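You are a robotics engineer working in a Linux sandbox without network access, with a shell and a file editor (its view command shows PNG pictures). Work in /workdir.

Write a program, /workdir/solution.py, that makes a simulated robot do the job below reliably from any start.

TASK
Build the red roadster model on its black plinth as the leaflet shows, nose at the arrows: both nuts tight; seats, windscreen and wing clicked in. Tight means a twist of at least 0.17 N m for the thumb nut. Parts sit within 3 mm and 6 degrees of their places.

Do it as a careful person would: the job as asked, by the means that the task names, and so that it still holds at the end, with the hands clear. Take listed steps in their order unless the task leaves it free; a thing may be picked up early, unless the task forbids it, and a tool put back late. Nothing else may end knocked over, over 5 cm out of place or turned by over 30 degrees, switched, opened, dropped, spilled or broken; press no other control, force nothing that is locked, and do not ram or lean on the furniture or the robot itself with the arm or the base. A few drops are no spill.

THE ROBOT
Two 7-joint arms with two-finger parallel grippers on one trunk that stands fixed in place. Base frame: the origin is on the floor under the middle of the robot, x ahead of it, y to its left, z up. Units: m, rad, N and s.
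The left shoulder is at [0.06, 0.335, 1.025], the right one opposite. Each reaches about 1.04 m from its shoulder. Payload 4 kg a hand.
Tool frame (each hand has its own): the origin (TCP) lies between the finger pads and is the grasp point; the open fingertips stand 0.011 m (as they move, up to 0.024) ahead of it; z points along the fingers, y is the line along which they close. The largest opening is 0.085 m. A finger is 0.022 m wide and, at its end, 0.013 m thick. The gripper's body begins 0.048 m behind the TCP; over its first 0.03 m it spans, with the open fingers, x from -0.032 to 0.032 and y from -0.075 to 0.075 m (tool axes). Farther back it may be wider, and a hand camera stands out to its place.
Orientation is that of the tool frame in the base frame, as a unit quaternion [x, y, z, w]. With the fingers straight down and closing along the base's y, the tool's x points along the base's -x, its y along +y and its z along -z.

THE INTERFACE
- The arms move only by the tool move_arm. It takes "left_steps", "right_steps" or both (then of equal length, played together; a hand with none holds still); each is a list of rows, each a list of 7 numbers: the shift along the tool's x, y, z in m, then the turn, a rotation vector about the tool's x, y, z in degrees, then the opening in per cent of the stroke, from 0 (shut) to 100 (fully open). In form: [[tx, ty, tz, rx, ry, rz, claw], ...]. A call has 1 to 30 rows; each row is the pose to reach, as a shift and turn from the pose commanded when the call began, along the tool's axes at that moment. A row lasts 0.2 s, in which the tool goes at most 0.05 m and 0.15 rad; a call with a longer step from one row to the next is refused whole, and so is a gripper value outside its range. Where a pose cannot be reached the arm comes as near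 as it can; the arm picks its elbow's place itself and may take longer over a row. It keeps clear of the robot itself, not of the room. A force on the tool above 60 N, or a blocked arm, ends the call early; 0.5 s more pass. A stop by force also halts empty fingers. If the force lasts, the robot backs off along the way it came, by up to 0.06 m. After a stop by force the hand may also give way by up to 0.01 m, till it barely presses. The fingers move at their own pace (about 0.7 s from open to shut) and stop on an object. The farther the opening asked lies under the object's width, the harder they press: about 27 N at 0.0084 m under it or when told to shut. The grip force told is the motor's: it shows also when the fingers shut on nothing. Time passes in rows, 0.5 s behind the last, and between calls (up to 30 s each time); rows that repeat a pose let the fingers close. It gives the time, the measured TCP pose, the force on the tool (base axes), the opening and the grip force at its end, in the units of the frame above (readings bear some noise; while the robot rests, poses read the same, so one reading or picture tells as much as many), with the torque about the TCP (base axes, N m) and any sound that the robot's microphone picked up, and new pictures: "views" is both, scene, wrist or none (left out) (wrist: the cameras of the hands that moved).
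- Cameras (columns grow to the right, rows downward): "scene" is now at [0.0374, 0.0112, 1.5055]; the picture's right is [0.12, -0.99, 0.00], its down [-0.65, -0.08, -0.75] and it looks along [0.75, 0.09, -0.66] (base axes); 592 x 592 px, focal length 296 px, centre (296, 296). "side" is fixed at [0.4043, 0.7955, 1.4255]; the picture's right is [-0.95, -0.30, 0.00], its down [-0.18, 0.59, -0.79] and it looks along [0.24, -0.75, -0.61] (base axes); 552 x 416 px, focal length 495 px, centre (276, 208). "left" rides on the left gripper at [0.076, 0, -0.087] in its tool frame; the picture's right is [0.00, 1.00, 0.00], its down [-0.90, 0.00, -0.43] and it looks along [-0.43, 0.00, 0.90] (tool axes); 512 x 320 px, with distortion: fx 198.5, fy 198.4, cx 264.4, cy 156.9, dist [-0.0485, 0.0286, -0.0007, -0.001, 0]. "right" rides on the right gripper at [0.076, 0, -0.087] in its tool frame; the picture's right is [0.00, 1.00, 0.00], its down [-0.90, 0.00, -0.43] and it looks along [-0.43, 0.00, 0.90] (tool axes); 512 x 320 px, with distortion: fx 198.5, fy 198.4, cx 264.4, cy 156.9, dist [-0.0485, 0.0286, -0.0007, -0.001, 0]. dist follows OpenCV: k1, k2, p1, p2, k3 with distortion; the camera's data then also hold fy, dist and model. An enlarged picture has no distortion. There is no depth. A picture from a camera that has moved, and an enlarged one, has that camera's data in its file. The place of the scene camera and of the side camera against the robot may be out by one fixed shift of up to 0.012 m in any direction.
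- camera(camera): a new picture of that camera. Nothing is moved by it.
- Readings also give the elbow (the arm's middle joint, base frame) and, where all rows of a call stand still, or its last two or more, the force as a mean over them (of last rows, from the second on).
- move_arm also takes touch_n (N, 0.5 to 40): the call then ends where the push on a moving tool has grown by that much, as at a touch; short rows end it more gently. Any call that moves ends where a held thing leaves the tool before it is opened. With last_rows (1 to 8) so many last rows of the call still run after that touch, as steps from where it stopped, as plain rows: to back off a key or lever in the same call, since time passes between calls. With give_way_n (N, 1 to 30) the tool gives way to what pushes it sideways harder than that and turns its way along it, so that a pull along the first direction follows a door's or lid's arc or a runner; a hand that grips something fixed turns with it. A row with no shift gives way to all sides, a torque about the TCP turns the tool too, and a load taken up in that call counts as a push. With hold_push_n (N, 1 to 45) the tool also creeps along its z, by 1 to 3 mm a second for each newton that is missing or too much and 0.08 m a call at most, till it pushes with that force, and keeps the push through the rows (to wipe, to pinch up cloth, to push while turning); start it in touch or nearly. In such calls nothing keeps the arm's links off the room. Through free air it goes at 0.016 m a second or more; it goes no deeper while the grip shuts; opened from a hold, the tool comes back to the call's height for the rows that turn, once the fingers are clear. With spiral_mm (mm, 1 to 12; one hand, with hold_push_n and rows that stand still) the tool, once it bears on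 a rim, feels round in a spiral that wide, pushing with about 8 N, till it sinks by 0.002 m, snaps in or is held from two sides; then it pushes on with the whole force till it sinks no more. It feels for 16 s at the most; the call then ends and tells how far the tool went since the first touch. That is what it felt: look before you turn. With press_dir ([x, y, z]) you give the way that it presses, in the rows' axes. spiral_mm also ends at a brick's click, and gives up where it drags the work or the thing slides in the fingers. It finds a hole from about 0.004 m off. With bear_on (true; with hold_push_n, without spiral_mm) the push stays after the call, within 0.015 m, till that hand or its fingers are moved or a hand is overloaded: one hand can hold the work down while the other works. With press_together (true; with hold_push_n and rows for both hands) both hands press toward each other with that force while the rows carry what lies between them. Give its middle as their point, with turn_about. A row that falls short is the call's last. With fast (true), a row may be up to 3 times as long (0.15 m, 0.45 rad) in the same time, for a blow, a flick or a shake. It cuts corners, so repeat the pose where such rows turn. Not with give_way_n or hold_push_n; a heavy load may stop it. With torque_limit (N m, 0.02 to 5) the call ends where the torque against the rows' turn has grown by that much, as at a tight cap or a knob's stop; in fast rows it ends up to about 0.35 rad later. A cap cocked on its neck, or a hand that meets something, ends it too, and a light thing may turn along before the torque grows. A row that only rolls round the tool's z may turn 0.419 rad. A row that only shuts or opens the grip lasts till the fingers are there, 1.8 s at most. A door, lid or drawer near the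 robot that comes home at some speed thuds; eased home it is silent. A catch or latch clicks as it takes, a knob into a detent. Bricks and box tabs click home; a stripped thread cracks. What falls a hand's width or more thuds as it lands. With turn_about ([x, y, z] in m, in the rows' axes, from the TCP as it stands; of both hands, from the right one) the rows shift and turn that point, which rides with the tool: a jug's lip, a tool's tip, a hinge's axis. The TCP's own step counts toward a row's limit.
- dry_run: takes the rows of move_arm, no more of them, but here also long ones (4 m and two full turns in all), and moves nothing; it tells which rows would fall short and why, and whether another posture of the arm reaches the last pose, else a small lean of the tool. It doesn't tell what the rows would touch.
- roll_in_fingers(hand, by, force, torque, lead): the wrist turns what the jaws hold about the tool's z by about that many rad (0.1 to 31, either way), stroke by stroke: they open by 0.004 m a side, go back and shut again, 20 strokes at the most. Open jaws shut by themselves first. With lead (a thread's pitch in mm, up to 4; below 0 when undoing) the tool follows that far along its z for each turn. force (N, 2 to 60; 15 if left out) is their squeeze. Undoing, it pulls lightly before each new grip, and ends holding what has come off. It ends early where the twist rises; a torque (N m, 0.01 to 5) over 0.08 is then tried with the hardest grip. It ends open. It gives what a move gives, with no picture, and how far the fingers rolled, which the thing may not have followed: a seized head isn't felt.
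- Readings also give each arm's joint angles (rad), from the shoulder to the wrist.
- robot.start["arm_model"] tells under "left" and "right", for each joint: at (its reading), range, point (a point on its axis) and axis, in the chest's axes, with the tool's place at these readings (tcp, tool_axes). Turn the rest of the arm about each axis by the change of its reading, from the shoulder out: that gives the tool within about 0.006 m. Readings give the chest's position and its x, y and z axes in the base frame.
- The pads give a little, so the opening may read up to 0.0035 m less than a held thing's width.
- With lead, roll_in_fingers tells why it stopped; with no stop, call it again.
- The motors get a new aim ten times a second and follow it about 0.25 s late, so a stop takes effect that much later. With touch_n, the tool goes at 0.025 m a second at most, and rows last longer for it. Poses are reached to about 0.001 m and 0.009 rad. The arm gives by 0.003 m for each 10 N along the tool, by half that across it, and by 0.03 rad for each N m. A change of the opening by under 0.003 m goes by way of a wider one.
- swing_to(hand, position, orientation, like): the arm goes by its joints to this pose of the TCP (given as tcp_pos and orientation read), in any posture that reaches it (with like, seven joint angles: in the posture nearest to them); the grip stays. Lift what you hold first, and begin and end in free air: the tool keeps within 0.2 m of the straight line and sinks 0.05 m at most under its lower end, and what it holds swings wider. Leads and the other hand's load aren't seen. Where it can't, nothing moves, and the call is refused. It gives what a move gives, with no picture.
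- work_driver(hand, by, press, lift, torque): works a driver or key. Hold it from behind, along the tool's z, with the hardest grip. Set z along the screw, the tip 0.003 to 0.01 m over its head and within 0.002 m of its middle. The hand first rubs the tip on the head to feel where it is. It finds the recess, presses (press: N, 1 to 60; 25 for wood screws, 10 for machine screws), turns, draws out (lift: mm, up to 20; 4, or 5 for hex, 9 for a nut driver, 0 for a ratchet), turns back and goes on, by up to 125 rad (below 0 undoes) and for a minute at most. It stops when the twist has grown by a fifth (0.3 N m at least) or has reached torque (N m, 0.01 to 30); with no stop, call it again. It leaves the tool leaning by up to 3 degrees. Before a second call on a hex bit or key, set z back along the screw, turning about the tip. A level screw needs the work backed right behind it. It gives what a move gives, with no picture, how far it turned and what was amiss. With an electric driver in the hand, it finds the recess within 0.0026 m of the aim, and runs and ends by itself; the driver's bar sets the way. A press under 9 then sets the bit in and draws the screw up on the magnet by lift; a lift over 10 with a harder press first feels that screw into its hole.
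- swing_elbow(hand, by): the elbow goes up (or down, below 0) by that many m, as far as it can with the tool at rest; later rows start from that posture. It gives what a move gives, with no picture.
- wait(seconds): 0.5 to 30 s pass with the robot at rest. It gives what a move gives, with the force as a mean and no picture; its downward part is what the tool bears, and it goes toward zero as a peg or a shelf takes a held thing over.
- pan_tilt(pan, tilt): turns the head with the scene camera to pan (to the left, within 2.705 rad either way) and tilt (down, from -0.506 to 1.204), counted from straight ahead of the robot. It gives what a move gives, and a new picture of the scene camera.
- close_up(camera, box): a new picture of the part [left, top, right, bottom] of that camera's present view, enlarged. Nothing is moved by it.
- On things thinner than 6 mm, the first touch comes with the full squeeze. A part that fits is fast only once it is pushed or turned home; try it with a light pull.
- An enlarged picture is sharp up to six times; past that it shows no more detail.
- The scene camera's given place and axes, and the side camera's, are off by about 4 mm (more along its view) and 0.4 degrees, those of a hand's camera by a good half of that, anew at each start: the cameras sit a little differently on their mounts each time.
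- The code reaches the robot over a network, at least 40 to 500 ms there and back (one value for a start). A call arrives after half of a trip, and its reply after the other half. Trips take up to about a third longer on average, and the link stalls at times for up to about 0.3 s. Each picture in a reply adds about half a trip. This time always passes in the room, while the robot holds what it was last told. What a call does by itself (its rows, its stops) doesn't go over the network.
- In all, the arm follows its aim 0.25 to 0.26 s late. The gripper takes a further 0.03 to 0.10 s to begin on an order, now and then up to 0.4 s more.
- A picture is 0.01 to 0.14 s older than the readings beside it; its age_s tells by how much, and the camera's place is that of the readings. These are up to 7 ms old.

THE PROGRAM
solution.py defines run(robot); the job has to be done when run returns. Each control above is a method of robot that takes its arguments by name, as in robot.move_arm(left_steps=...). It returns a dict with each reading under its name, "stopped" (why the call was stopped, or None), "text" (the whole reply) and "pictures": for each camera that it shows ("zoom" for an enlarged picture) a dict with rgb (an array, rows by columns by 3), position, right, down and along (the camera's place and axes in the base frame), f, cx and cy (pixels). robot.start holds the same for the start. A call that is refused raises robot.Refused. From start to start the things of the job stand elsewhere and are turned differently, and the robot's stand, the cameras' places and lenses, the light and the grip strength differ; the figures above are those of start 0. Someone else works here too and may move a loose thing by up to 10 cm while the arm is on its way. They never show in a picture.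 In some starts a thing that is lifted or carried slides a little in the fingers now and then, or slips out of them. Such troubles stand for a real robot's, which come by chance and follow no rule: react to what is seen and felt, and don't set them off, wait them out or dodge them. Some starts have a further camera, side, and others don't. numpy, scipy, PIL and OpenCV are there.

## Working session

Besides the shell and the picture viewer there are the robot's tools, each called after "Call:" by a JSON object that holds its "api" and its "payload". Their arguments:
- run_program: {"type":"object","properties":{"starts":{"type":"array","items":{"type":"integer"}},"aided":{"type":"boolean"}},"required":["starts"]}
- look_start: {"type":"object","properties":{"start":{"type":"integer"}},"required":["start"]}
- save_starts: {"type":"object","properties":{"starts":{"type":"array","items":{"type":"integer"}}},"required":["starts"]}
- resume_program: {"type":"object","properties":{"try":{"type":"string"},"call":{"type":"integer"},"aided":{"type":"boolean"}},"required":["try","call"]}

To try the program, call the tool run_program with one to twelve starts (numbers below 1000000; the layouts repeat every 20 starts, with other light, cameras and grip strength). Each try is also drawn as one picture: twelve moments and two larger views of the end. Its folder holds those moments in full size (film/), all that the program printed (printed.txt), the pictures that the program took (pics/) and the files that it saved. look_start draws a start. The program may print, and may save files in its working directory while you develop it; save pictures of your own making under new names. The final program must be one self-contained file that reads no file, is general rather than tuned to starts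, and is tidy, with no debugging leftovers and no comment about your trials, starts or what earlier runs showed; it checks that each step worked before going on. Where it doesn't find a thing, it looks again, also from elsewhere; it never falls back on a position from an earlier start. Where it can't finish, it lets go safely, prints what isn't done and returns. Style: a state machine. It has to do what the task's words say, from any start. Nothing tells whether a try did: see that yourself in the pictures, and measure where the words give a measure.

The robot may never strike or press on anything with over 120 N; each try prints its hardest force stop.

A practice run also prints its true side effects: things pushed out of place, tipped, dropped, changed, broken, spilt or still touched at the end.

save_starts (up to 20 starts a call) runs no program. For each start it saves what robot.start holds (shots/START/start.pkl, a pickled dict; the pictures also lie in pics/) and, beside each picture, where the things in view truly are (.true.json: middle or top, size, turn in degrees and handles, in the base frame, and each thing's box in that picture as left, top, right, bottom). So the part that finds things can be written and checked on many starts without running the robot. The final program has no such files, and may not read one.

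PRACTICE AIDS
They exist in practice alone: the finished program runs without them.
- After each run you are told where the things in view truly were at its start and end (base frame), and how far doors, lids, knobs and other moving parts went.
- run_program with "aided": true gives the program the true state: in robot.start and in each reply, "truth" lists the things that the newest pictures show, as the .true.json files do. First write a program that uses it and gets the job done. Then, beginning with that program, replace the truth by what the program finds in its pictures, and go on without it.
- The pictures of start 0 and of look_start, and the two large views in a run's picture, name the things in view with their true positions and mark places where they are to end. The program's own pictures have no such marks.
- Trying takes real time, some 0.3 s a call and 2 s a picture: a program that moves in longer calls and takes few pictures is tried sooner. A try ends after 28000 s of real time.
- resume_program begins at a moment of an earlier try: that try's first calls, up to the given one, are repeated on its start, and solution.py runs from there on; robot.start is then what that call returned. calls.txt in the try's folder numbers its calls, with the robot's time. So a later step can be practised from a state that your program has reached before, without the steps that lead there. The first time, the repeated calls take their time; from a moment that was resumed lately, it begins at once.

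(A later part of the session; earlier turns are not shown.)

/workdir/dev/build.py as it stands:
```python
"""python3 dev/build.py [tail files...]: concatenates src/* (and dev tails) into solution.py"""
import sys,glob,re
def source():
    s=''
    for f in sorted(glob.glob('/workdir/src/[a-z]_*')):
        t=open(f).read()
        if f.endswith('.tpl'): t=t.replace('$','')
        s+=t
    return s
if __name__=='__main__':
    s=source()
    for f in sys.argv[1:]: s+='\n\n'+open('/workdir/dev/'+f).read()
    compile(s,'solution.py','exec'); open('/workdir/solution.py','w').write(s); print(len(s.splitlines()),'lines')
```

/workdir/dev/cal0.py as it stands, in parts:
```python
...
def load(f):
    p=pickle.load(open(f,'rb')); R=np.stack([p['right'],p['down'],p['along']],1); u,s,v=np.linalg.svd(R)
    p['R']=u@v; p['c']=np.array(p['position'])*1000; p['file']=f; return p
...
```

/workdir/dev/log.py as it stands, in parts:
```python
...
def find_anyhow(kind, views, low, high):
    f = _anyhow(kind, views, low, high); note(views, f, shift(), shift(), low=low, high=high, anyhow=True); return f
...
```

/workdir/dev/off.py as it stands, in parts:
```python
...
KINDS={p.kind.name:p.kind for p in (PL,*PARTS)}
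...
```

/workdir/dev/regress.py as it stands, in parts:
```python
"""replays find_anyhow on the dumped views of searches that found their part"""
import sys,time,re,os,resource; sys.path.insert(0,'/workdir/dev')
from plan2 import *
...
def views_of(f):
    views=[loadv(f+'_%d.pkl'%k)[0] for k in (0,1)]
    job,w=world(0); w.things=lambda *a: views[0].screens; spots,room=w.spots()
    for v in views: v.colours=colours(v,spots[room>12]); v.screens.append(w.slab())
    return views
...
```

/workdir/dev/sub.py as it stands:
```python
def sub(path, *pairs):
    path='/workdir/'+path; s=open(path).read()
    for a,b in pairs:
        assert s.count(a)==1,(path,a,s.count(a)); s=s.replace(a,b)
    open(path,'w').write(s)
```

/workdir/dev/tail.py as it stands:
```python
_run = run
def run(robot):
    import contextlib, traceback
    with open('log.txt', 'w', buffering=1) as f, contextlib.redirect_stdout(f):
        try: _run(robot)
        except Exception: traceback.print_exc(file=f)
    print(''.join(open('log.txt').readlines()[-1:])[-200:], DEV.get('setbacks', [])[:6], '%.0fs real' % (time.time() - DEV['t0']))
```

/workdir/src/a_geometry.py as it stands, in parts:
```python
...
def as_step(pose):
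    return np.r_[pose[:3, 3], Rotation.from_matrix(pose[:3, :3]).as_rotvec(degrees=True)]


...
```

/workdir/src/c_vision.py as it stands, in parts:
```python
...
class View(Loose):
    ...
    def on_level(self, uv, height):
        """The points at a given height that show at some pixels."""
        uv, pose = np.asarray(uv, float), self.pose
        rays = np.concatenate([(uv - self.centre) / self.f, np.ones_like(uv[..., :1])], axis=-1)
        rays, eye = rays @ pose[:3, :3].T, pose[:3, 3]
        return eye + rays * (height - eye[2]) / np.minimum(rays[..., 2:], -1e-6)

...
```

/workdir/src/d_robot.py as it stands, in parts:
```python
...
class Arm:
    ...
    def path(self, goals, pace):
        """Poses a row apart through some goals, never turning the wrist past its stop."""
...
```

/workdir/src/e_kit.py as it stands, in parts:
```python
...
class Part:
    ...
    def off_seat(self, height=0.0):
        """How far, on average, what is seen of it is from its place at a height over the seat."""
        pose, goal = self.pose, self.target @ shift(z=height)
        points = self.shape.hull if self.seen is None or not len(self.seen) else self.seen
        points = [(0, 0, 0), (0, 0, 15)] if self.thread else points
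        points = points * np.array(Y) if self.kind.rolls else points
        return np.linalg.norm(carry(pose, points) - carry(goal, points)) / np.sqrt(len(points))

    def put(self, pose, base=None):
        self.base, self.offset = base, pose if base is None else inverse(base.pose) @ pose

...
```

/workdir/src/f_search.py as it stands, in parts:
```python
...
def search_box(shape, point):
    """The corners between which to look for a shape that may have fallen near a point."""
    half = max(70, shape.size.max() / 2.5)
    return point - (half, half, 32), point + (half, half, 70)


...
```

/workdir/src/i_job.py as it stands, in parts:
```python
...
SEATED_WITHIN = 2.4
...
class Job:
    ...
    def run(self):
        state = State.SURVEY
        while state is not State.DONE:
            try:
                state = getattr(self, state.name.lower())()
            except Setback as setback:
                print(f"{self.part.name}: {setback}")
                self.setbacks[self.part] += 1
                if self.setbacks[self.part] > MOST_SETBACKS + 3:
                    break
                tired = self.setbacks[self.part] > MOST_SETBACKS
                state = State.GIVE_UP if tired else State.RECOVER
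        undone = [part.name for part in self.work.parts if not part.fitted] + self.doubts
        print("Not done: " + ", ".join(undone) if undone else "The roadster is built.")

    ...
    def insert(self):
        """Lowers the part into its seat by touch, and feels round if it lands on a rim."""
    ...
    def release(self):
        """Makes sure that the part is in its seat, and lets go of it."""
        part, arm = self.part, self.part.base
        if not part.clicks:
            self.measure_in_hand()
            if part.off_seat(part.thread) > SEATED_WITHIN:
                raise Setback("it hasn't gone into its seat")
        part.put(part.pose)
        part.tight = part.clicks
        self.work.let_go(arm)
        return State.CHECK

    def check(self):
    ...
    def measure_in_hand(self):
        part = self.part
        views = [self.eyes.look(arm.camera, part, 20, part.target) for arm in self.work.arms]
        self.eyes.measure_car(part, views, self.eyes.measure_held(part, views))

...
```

```bash
cd /workdir; cat src/a_geometry.py; sed -n 1,60p src/b_parts.py
```

```text
"""Builds the roadster model on its plinth.

Every part is known by its shape alone. The head camera proposes where a part lies, a hand
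camera measures it by fitting the shape's edges, and the same fit tells how the part sits in
the fingers, where its place on the car is, and whether it has arrived there.

Lengths are in mm and angles in degrees. A pose is a 4 x 4 matrix. The frame of every part is
that of the car: x to the nose, y to the car's left, z up.
"""
import collections
import enum
import functools
import heapq
import itertools
from dataclasses import dataclass, field, replace

import cv2
import numpy as np
from scipy.ndimage import distance_transform_edt, maximum_filter
from scipy.spatial import ConvexHull
from scipy.spatial.transform import Rotation

# ---------------------------------------------------------------------------------------------
# Poses
# ---------------------------------------------------------------------------------------------

UP = np.array([0.0, 0.0, 1.0])


def unit(v):
    v = np.asarray(v, float)
    return v / np.maximum(np.linalg.norm(v, axis=-1, keepdims=True), 1e-12)


def frame(axes, origin):
    pose = np.eye(4)
    pose[:3, :3], pose[:3, 3] = axes, origin
    return pose


def shift(x=0.0, y=0.0, z=0.0):
    return frame(np.eye(3), (x, y, z))


def turn(x=0.0, y=0.0, z=0.0):
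    """The turn by a rotation vector."""
    return frame(cv2.Rodrigues(np.radians([x, y, z]))[0], (0, 0, 0))


def step(six):
    """The pose that shifts by six[:3] and turns by the rotation vector six[3:]."""
    return shift(*six[:3]) @ turn(*six[3:])


def as_step(pose):
    return np.r_[pose[:3, 3], Rotation.from_matrix(pose[:3, :3]).as_rotvec(degrees=True)]


def inverse(pose):
    return np.linalg.inv(pose)


def carry(pose, points):
    return np.asarray(points, float) @ pose[:3, :3].T + pose[:3, 3]


def apart(a, b, at=(0, 0, 0)):
    """How far two poses of a thing differ: mm at its point `at`, and degrees."""
    return (float(np.linalg.norm(carry(a, at) - carry(b, at))),
            float(np.linalg.norm(as_step(inverse(a) @ b)[3:])))


def heading(v):
    return float(np.degrees(np.arctan2(v[1], v[0])))


# ---------------------------------------------------------------------------------------------
# Shapes
# ---------------------------------------------------------------------------------------------

RED, DARK, GREY, ORANGE, BROWN, CHROME, WOOD = range(7)


class Solid:
    """A convex body: the hull of some points, grown all round by a radius."""

    def __init__(self, points, colour, radius=0.0):
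        self.points, self.colour, self.radius = np.array(points, float), colour, radius

    def hull(self):
        """The bounding planes, and the edges as (corner, corner, normal, normal)."""
        hull = ConvexHull(self.points)
        normals, edges = hull.equations[:, :3], []
        for face, (corners, neighbours) in enumerate(zip(hull.simplices, hull.neighbors)):
            for k, other in enumerate(neighbours):
                if face < other and normals[face] @ normals[other] < 0.99999:
                    edges.append((corners[k - 1], corners[k - 2], normals[face], normals[other]))
        keep = np.unique(hull.equations.round(4), axis=0, return_index=True)[1]
        return hull.equations[keep] - [0, 0, 0, self.radius], edges


class Mark:
    """A line drawn on a surface, or the rim of a hole in it."""

    def __init__(self, points, normal=UP):
        self.points, self.normal = np.array(points, float), np.array(normal, float)


def box(x0, x1, y0, y1, z0, z1, colour, radius=0.0):
    spans = [(min(a, b) + radius, max(a, b) - radius) for a, b in ((x0, x1), (y0, y1), (z0, z1))]
    return Solid(list(itertools.product(*spans)), colour, radius)


def circle(centre, radius, axis=2, n=24):
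    angles = np.linspace(0, 2 * np.pi, n + 1)
    points = np.tile(np.array(centre, float), (n + 1, 1))
    points[:, axis - 2] += radius * np.cos(angles)
    points[:, axis - 1] += radius * np.sin(angles)
    return points


def lathe(centre, axis, rings, colour, n=24):
    """A turned body; rings are (place along the axis, radius)."""
    return Solid(np.vstack([circle(centre + at * np.eye(3)[axis], radius, axis, n)[1:]
                            for at, radius in rings]), colour)


def loft(sections, colour):
    return [Solid(np.vstack(pair), colour) for pair in zip(sections, sections[1:])]


def tube(path, radius, colour):
    """A round rod, bent in one plane."""
    path = np.array(path, float)
    legs = unit(np.diff(path, axis=0))
    normal = unit(np.cross(legs[0], legs[1]))
    before, after = np.vstack([legs[:1], legs]), np.vstack([legs, legs[-1:]])
    mitres = np.cross(normal, before + after) / (1 + (before * after).sum(1, keepdims=True))
    ring = circle((0, 0, 0), radius, n=14)[1:]
    return loft([at + ring[:, :1] * normal + ring[:, 1:2] * mitre
                 for at, mitre in zip(path, mitres)], colour)


def outline(x0, x1, y0, y1, z0, z1=None):
    z1 = z0 if z1 is None else z1
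    return Mark([(x0, y0, z0), (x1, y0, z1), (x1, y1, z1), (x0, y1, z0), (x0, y0, z0)])


class Shape:
    """Solids and marks, with points sampled along every edge that can show in a picture.

    A shape is `slotted` if it has room inside for a part, though its solids don't show that.
    """

    def __init__(self, solids, marks=(), spacing=1.5, slotted=False):
        self.solids, self.marks, self.slotted = solids, marks, slotted
        hulls = [solid.hull() for solid in solids]
        self.planes = np.vstack([planes for planes, _ in hulls])
        self.starts = np.cumsum([0] + [len(planes) for planes, _ in hulls[:-1]])
        lines, first = [], 0
        for solid, (_, edges) in zip(solids, hulls):
            lines += [(first + i, first + j, *n1, *n2, solid.radius, solid.colour, n1 @ n2 < 0.6)
                      for i, j, n1, n2 in edges]
            first += len(solid.points)
        for mark in marks:
            lines += [(first + i, first + i + 1, *mark.normal, *mark.normal, 0, CHROME, True)
                      for i in range(len(mark.points) - 1)]
            first += len(mark.points)
        points = np.vstack([piece.points for piece in (*solids, *marks)])
        lines = np.array(lines, float)
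        ends = lines[:, :2].astype(int)
        lengths = np.linalg.norm(points[ends[:, 1]] - points[ends[:, 0]], axis=1)
        counts = np.where(lengths < 0.3, 0, np.ceil(lengths / spacing)).astype(int)
        share = np.concatenate([(np.arange(n) + 0.5) / max(n, 1) for n in counts])[:, None]
        lines, ends = np.repeat(lines, counts, 0), np.repeat(ends, counts, 0)
        at = points[ends[:, 0]] * (1 - share) + points[ends[:, 1]] * share
        n1, n2, radius = lines[:, 2:5], lines[:, 5:8], lines[:, 8:9]
        bare = (np.all(n1 == n2, axis=1) | (np.minimum(self.gap(at + (radius + 0.4) * n1),
                                                       self.gap(at + (radius + 0.4) * n2)) > 0.3))
        self.ends, self.share, self.at = ends[bare], share[bare], at[bare]
        self.tangent = unit(points[self.ends[:, 1]] - points[self.ends[:, 0]])
        self.n1, self.n2, self.radius = n1[bare], n2[bare], radius[bare]
        self.colour, self.crease = lines[bare, 9].astype(int), lines[bare, 10] > 0
        self.skin = self.at + self.radius * unit(self.n1 + self.n2)
        self.hull = self.skin[ConvexHull(self.skin).vertices]
        self.size = np.ptp(self.hull, axis=0)
        self.centre = self.hull.min(axis=0) + self.size / 2
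        self.no_edges = Edges(*np.zeros((6, 0)))
        self.bounds = self.around(0)

    def core(self):
        """Points inside the shape, each as far as can be from those before it."""
        inner = []
        for solid in self.solids:
            corners, middle = solid.points[::len(solid.points) // 16 + 1], solid.points.mean(axis=0)
            inner += [0.4 * (a + b) + 0.2 * middle for a in corners for b in corners]
        inner, chosen = np.array(inner), []
        distances = np.linalg.norm(inner - self.centre, axis=1)
        for _ in range(40):
            chosen.append(inner[distances.argmax()])
            distances = np.minimum(distances, np.linalg.norm(inner - chosen[-1], axis=1))
        return np.array(chosen)

    def around(self, margin):
        """The corners of a box that leaves a margin round the shape."""
        return self.centre + (self.size / 2 + margin) * list(itertools.product((-1, 1), repeat=3))

    def gap(self, points):
        """About how far each point is from the shape; below zero inside it."""
        heights = points @ self.planes[:, :3].T + self.planes[:, 3]
        return np.maximum.reduceat(heights, self.starts, axis=1).min(axis=1)

    def hides(self, points, eye):
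        """Whether the shape lies between each point and the eye."""
        rays = eye - points
        aside = np.linalg.norm(np.cross(unit(rays), self.centre - eye), axis=1)
        hidden = aside < np.linalg.norm(self.size) / 2
        if not hidden.any():
            return hidden
        height = points[hidden] @ self.planes[:, :3].T + self.planes[:, 3]
        slope = rays[hidden] @ self.planes[:, :3].T
        slope[np.abs(slope) < 1e-9] = 1e-9
        cross = -height / slope
        enter = np.maximum.reduceat(np.where(slope < 0, cross, 0.0), self.starts, axis=1)
        leave = np.minimum.reduceat(np.where(slope > 0, cross, 1.0), self.starts, axis=1)
        hidden[hidden] = (enter < leave).any(axis=1)
        return hidden

    def edges_seen(self, pose, eye, screens=(), most=10000):
        """The edge points that an eye sees of the shape at a pose; screens are (shape, pose)."""
        eye = carry(inverse(pose), eye)
        sight = unit(eye - self.at)
        facing1, facing2 = (self.n1 * sight).sum(1), (self.n2 * sight).sum(1)
        rim = facing1 * facing2 < 0
        index = np.flatnonzero(rim | (self.crease & (np.minimum(facing1, facing2) > 0.12)))
        index = index[::len(index) // most + 1]
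        rim, sight, tangent = rim[index], sight[index], self.tangent[index]
        mean = unit(self.n1[index] + self.n2[index])
        across = np.cross(tangent, sight)
        seen = np.linalg.norm(across, axis=1) > 0.25
        across = unit(across) * np.sign((across * mean).sum(1, keepdims=True))
        outward = np.where(rim[:, None], across, mean)
        points = self.at[index] + self.radius[index] * outward
        probes = points + outward * (0.3 + 0.5 * self.radius[index]) + 0.3 * sight
        seen[seen] = ~self.hides(probes[seen], eye)
        for shape, place in screens:
            into = inverse(place) @ pose
            if shape is not self or np.linalg.norm(carry(into, self.centre) - self.centre) > 20:
                seen[seen] = ~shape.hides(carry(into, probes[seen]), carry(into, eye))
        weight = np.where(rim, 1.0, 0.6 / (1 + 3 * self.radius[index, 0]))
        return Edges(index, points, tangent, outward, rim, weight).pick(seen)

    def information(self, pose, eye, screens):
        """How firmly the edges that an eye sees hold the shape's pose, as a 6 x 6 matrix."""
        edges = self.edges_seen(pose, eye, screens)
        sights = edges.points - carry(inverse(pose), eye)
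        across = unit(np.cross(edges.tangent, sights))
        rates = np.c_[across, np.cross(edges.points - self.centre, across) / self.size.max()]
        nearness = 300 / np.maximum(np.linalg.norm(sights, axis=1), 250)
        return (rates.T * edges.weight * nearness ** 2) @ rates


def clearance(one, pose, other, other_pose, enough=10.0):
    """About how far two shapes are from each other, up to `enough`; below zero if they overlap."""
    least = enough
    between = np.linalg.norm(carry(pose, one.centre) - carry(other_pose, other.centre))
    if between > (np.linalg.norm(one.size) + np.linalg.norm(other.size)) / 2 + enough:
        return least
    relative = inverse(other_pose) @ pose
    for a, b, into in ((one, other, relative), (other, one, inverse(relative))):
        points = carry(into, a.skin)
        points = points[np.all(np.abs(points - b.centre) < b.size / 2 + enough, axis=1)]
        if len(points):
            least = min(least, b.gap(points).min())
    return float(least)


def overlap(one, pose, other, other_pose, error):
    """Whether two shapes share more room than an error of so many mm can explain."""
    gap = clearance(one, pose, other, other_pose)
    shared = gap < 1 and np.mean(other.gap(carry(inverse(other_pose) @ pose, one.core)) < 0.7)
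    return gap < -error or shared > error / 12


@dataclass
class Edges:
    """Points on the edges of a shape; those on its `rim` lie on its outline, as seen."""
    index: np.ndarray
    points: np.ndarray
    tangent: np.ndarray
    outward: np.ndarray
    rim: np.ndarray
    weight: np.ndarray

    def pick(self, which):
        return Edges(*(values[which] for values in vars(self).values()))


# ---------------------------------------------------------------------------------------------
# The kit
# ---------------------------------------------------------------------------------------------

def plinth_shape():
    length, width, stud, collar, collar_top = 159.59, 71.54, 66.92, 10.85, 6.09
    shank, thread, top = 2.92, 2.97, 71.19
    base, tip, middle, half = 130.79, 155.27, 58.04, 10.2
    solids = [box(-length, length, -width, width, -12, 0, DARK, 0.8)]
    for x in (-stud, stud):
        solids += [lathe((x, 0, 0), 2, [(0, collar), (collar_top, collar)], DARK),
                   lathe((x, 0, 0), 2, [(collar_top, shank), (56, shank)], CHROME),
                   lathe((x, 0, 0), 2, [(56, thread), (top - 1.5, thread), (top, 1.7)], CHROME)]
    arrows = [Mark([(base, y - half, 0), (tip, y, 0), (base, y + half, 0), (base, y - half, 0)])
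              for y in (-middle, middle)]
    return Shape(solids, arrows, spacing=2.0)


def pin(x, y, z0, z1, radius):
    return lathe((x, y, 0), 2, [(z0, radius), (z1 - 1.5, radius), (z1, radius - 1.3)], CHROME, 12)


def rib(x0, x1, y0, y1, top):
    foot = box(x0, x1, y0, y1, 4, top - 1.2, GREY)
    crest = box(x0 + 1.2, x1 - 1.2, y0 + 1.2, y1 - 1.2, 4, top, GREY)
    return Solid(np.vstack([foot.points, crest.points]), GREY)


def pan_shape():
    strip, sill, block, nose, deck, seat = 27.87, 53.8, 21.77, 27.34, 24.94, 24
    fork_in, fork_out, fork_top, hole = 22.42, 27.42, 23.09, 3.43
    solids = [box(-142.94, 142.77, -strip, strip, 0, 4, GREY, 0.4),
              box(-60.14, 61.52, -sill, sill, 0, 4, GREY, 0.4),
              box(34.66, 78.39, -block, block, 4, deck, GREY, 0.8),
              box(-76.12, -42.29, -block, block, 4, deck, GREY, 0.8),
              box(115.47, 142.19, -nose, nose, 4, deck, DARK, 0.8),
              box(-142.83, -102.15, -nose, nose, 4, deck, DARK, 0.8),
              pin(121.43, 0, deck, 31, 3), pin(-108.25, 0, deck, 31, 3),
              rib(-22.29, 6.92, -2.2, 2.2, 10.98)]
    for side in (1, -1):
        solids += [pin(49.55, side * 43.88, 4, 13.26, 3), pin(-51.2, side * 43.88, 4, 13.28, 3),
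                   pin(26.59, side * 31.91, 4, 12.36, 2.4),
                   rib(-25.25, -9.33, side * seat - 4.2, side * seat + 4.2, 10.01)]
        for axle in (91.41, -88.11):
            y0, y1 = side * fork_in, side * fork_out
            solids += [box(axle - 7.6, axle + 7.6, y0, y1, 4, 13.65, GREY)]
            solids += [Solid([(axle + way * dx, y, z) for y in (y0, y1) for dx, z in
                              ((2.7, 12), (2.7, fork_top - 4), (5, fork_top), (7.6, fork_top),
                               (7.6, 12))], GREY) for way in (1, -1)]
    return Shape(solids, [Mark(circle((x, 0, deck), hole)) for x in (66.49, -67.2)], spacing=2.0)


def wheels_shape():
    inner, outer, tyre, bevel, sleeve, grip = 46.95, 61.91, 21.93, 2.01, 21.63, 5.92
    solids = [lathe((0, 0, 0), 1, [(-inner, 2.3), (inner, 2.3)], CHROME, 16),
              lathe((0, 0, 0), 1, [(-sleeve, grip - 2), (3 - sleeve, grip), (sleeve - 3, grip),
                                   (sleeve, grip - 2)], DARK, 16)]
    for side in (1, -1):
```

```bash
cd /workdir; python3 - <<'E'
import sys; sys.path.insert(0,'/workdir/dev')
from sub import sub
sub('src/i_job.py',
('''        """Makes sure that the part is in its seat, and lets go of it."""
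        part, arm = self.part, self.part.base
        if not part.clicks:
            self.measure_in_hand()
            if part.off_seat(part.thread) > SEATED_WITHIN:
''','''        """Makes sure that the part is in its seat, and lets go of it.

        No part can lie below its seat; where the pictures say so, the hand's feel counts instead.
        """
        part, arm, felt = self.part, self.part.base, self.part.pose
        if not part.clicks:
            self.measure_in_hand()
            if part.height < -SEATED_WITHIN:
                part.put(felt, arm)
            if part.off_seat(part.thread) > SEATED_WITHIN:
'''),
('''            except Setback as setback:
''','''            except (Setback, ValueError, cv2.error) as setback:
'''))
E
cat dev/regress.py; (timeout 560 python3 dev/regress.py 0 2 > /tmp/r0.txt 2>&1 & timeout 560 python3 dev/regress.py 1 2 > /tmp/r1.txt 2>&1; wait); cat /tmp/r0.txt /tmp/r1.txt
```

```text
"""replays find_anyhow on the dumped views of searches that found their part"""
import sys,time,re,os,resource; sys.path.insert(0,'/workdir/dev')
from plan2 import *
import off
cv2.setNumThreads(1)
def cases():
    for log in sorted(glob.glob('/workdir/runs/01[6-9]_*/log.txt')+glob.glob('/workdir/runs/02*/log.txt')):
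        d=os.path.dirname(log)
        for m in re.finditer(r'^  f(\d+)_(\S+)_search (.+?) (\d\.\d\d)/(\d+) moved \[(.*)\]',open(log).read(),re.M):
            six=np.array(m[6].split(),float)
            if six[0]>300 and float(m[4])>0.55:
                f='%s/f%03d_%s_search'%(d,int(m[1])-1,m[2])
                if os.path.exists(f+'_1.pkl'): yield f,m[3],float(m[4]),six
def views_of(f):
    views=[loadv(f+'_%d.pkl'%k)[0] for k in (0,1)]
    job,w=world(0); w.things=lambda *a: views[0].screens; spots,room=w.spots()
    for v in views: v.colours=colours(v,spots[room>12]); v.screens.append(w.slab())
    return views
if __name__=='__main__':
    part,of=int(sys.argv[1]),int(sys.argv[2]); pat=sys.argv[3] if len(sys.argv)>3 else ''
    for n,(f,kind,score,six) in enumerate(c for c in cases() if re.search(pat,c[0])):
        if n%of!=part: continue
        views=views_of(f); k=KINDS[kind]; truth=step(six); c=carry(truth,k.shape.centre)
        point=np.r_[c[:2]+np.random.default_rng(n).uniform(-35,35,2),768.]; low,high=search_box(k.shape,point)
        t0=time.time(); b=find_anyhow(k,views,low,high)
        print(f[14:],'%.2f -> %.2f'%(score,b.score),'off %.1f'%np.linalg.norm(carry(b.pose,k.shape.centre)-c),'%.0fs'%(time.time()-t0),resource.getrusage(resource.RUSAGE_SELF).ru_maxrss>>10,flush=True)
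016_start100/f109_left_flank_search 0.69 -> 0.69 off 0.0 73s 414
016_start101/f052_right_seat_search 0.88 -> 0.88 off 0.0 5s 414
016_start102/f051_right_seat_search 0.86 -> 0.86 off 0.0 6s 414
016_start103/f113_windscreen_search 0.87 -> 0.88 off 0.0 6s 414
016_start103/f122_windscreen_search 0.86 -> 0.87 off 0.0 4s 414
016_start103/f131_windscreen_search 0.86 -> 0.86 off 0.0 3s 414
016_start105/f106_left_flank_search 0.76 -> 0.76 off 0.0 13s 493
016_start106/f006_floor_pan_search 0.77 -> 0.77 off 0.0 67s 570
016_start107/f105_left_flank_search 0.71 -> 0.71 off 0.0 11s 617
017_start108/f070_front_nut_search 0.81 -> 0.81 off 0.0 4s 617
017_start111/f105_windscreen_search 0.85 -> 0.85 off 0.0 3s 617
017_start112/f128_roll_hoop_search 0.63 -> 0.63 off 2.0 162s 617
017_start114/f059_bonnet_search 0.87 -> 0.87 off 0.0 8s 617
017_start116/f006_floor_pan_search 0.77 -> 0.77 off 0.0 34s 617
016_start100/f126_left_flank_search 0.79 -> 0.79 off 0.0 14s 422
016_start101/f110_left_flank_search 0.71 -> 0.70 off 0.0 77s 549
016_start103/f111_windscreen_search 0.86 -> 0.86 off 0.0 4s 549
016_start103/f117_windscreen_search 0.88 -> 0.88 off 0.0 4s 549
016_start103/f126_windscreen_search 0.86 -> 0.86 off 0.0 4s 549
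016_start103/f135_windscreen_search 0.85 -> 0.85 off 0.0 4s 549
016_start105/f146_windscreen_search 0.74 -> 0.74 off 0.0 7s 549
016_start106/f109_left_flank_search 0.71 -> 0.71 off 0.0 13s 549
016_start107/f122_left_flank_search 0.74 -> 0.75 off 0.0 12s 572
017_start109/f012_front_wheel_set_search 0.75 -> 0.74 off 0.0 5s 572
017_start112/f114_windscreen_search 0.85 -> 0.86 off 0.0 3s 572
017_start114/f020_rear_wheel_set_search 0.88 -> 0.88 off 0.0 7s 572
017_start115/f055_bonnet_search 0.83 -> 0.83 off 0.0 10s 572
017_start116/f067_right_seat_search 0.86 -> 0.86 off 0.0 12s 572
017_start117/f005_floor_pan_search 0.77 -> 0.77 off 0.0 55s 572
017_start118/f027_dashboard_search 0.83 -> 0.82 off 0.1 4s 572
018_start201/f006_floor_pan_search 0.78 -> 0.78 off 0.0 59s 572
018_start202/f009_floor_pan_search 0.69 -> 0.69 off 0.0 137s 647
018_start203/f024_rear_wheel_set_search 0.88 -> 0.88 off 0.0 5s 647
```

```bash
cd /workdir; cat > /tmp/c128.py <<'E'
import sys; sys.path.insert(0,'/workdir/dev')
from regress import *
run=sys.argv[1]
fs=sorted(set(f[:-6] for f in glob.glob('/workdir/runs/%s/f*_search_1.pkl'%run)))
print(len(fs))
for f in fs[:int(sys.argv[2])]:
    views=views_of(f); d=pickle.load(open(f+'_0.pkl','rb')); k=KINDS[d['shape']]
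    c=np.mean([v.on_level(v.limits/2,768.) for v in views],axis=0)
    low,high=search_box(k.shape,c); t0=time.time(); b=find_anyhow(k,views,low,high)
    print(f[14:],c,'%.2f/%d'%(b.score,b.count),as_step(b.pose),'%.0fs'%(time.time()-t0),flush=True)
E
(timeout 400 python3 /tmp/c128.py 019_start128 4 > /tmp/r0.txt 2>&1 & timeout 400 python3 dev/regress.py 0 1 '019_start1(2[0-6]|29|3)' > /tmp/r1.txt 2>&1; wait); cat /tmp/r0.txt /tmp/r1.txt
```

```text
5
019_start128/f114_windscreen_search [ 726.23 -268.54  768.  ] 0.85/706 [ 731.56 -238.34  758.8     5.27   -5.29   89.99] 2s
019_start128/f118_windscreen_search [ 726.5  -269.28  768.  ] 0.85/705 [ 732.03 -238.49  758.4     5.26   -5.47   89.99] 3s
019_start128/f121_windscreen_search [ 726.09 -268.16  768.  ] 0.85/705 [ 731.94 -238.55  758.46    5.36   -5.34   89.94] 3s
019_start128/f123_windscreen_search [ 726.18 -268.08  768.  ] 0.84/705 [ 731.69 -238.47  758.75    5.23   -5.28   89.95] 3s
019_start120/f005_floor_pan_search 0.77 -> 0.77 off 0.0 41s 422
019_start120/f074_front_nut_search 0.86 -> 0.86 off 0.0 3s 464
019_start121/f020_rear_wheel_set_search 0.82 -> 0.82 off 0.0 5s 464
019_start121/f024_rear_wheel_set_search 0.85 -> 0.85 off 0.0 5s 521
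019_start121/f101_left_flank_search 0.61 -> 0.61 off 0.0 59s 526
019_start123/f063_rear_deck_search 0.85 -> 0.85 off 0.0 7s 526
019_start124/f005_floor_pan_search 0.75 -> 0.75 off 0.0 59s 526
019_start124/f119_roll_hoop_search 0.65 -> 0.64 off 0.5 28s 526
019_start130/f019_rear_wheel_set_search 0.86 -> 0.87 off 0.0 7s 526
019_start130/f094_left_flank_search 0.73 -> 0.73 off 0.0 11s 544
```

```bash
cd /workdir; python3 dev/build.py log.py tail.py; rm -rf dev/src_v6; cp -r src dev/src_v6; awk 'length>100' src/*.py
```

```text
2582 lines
```

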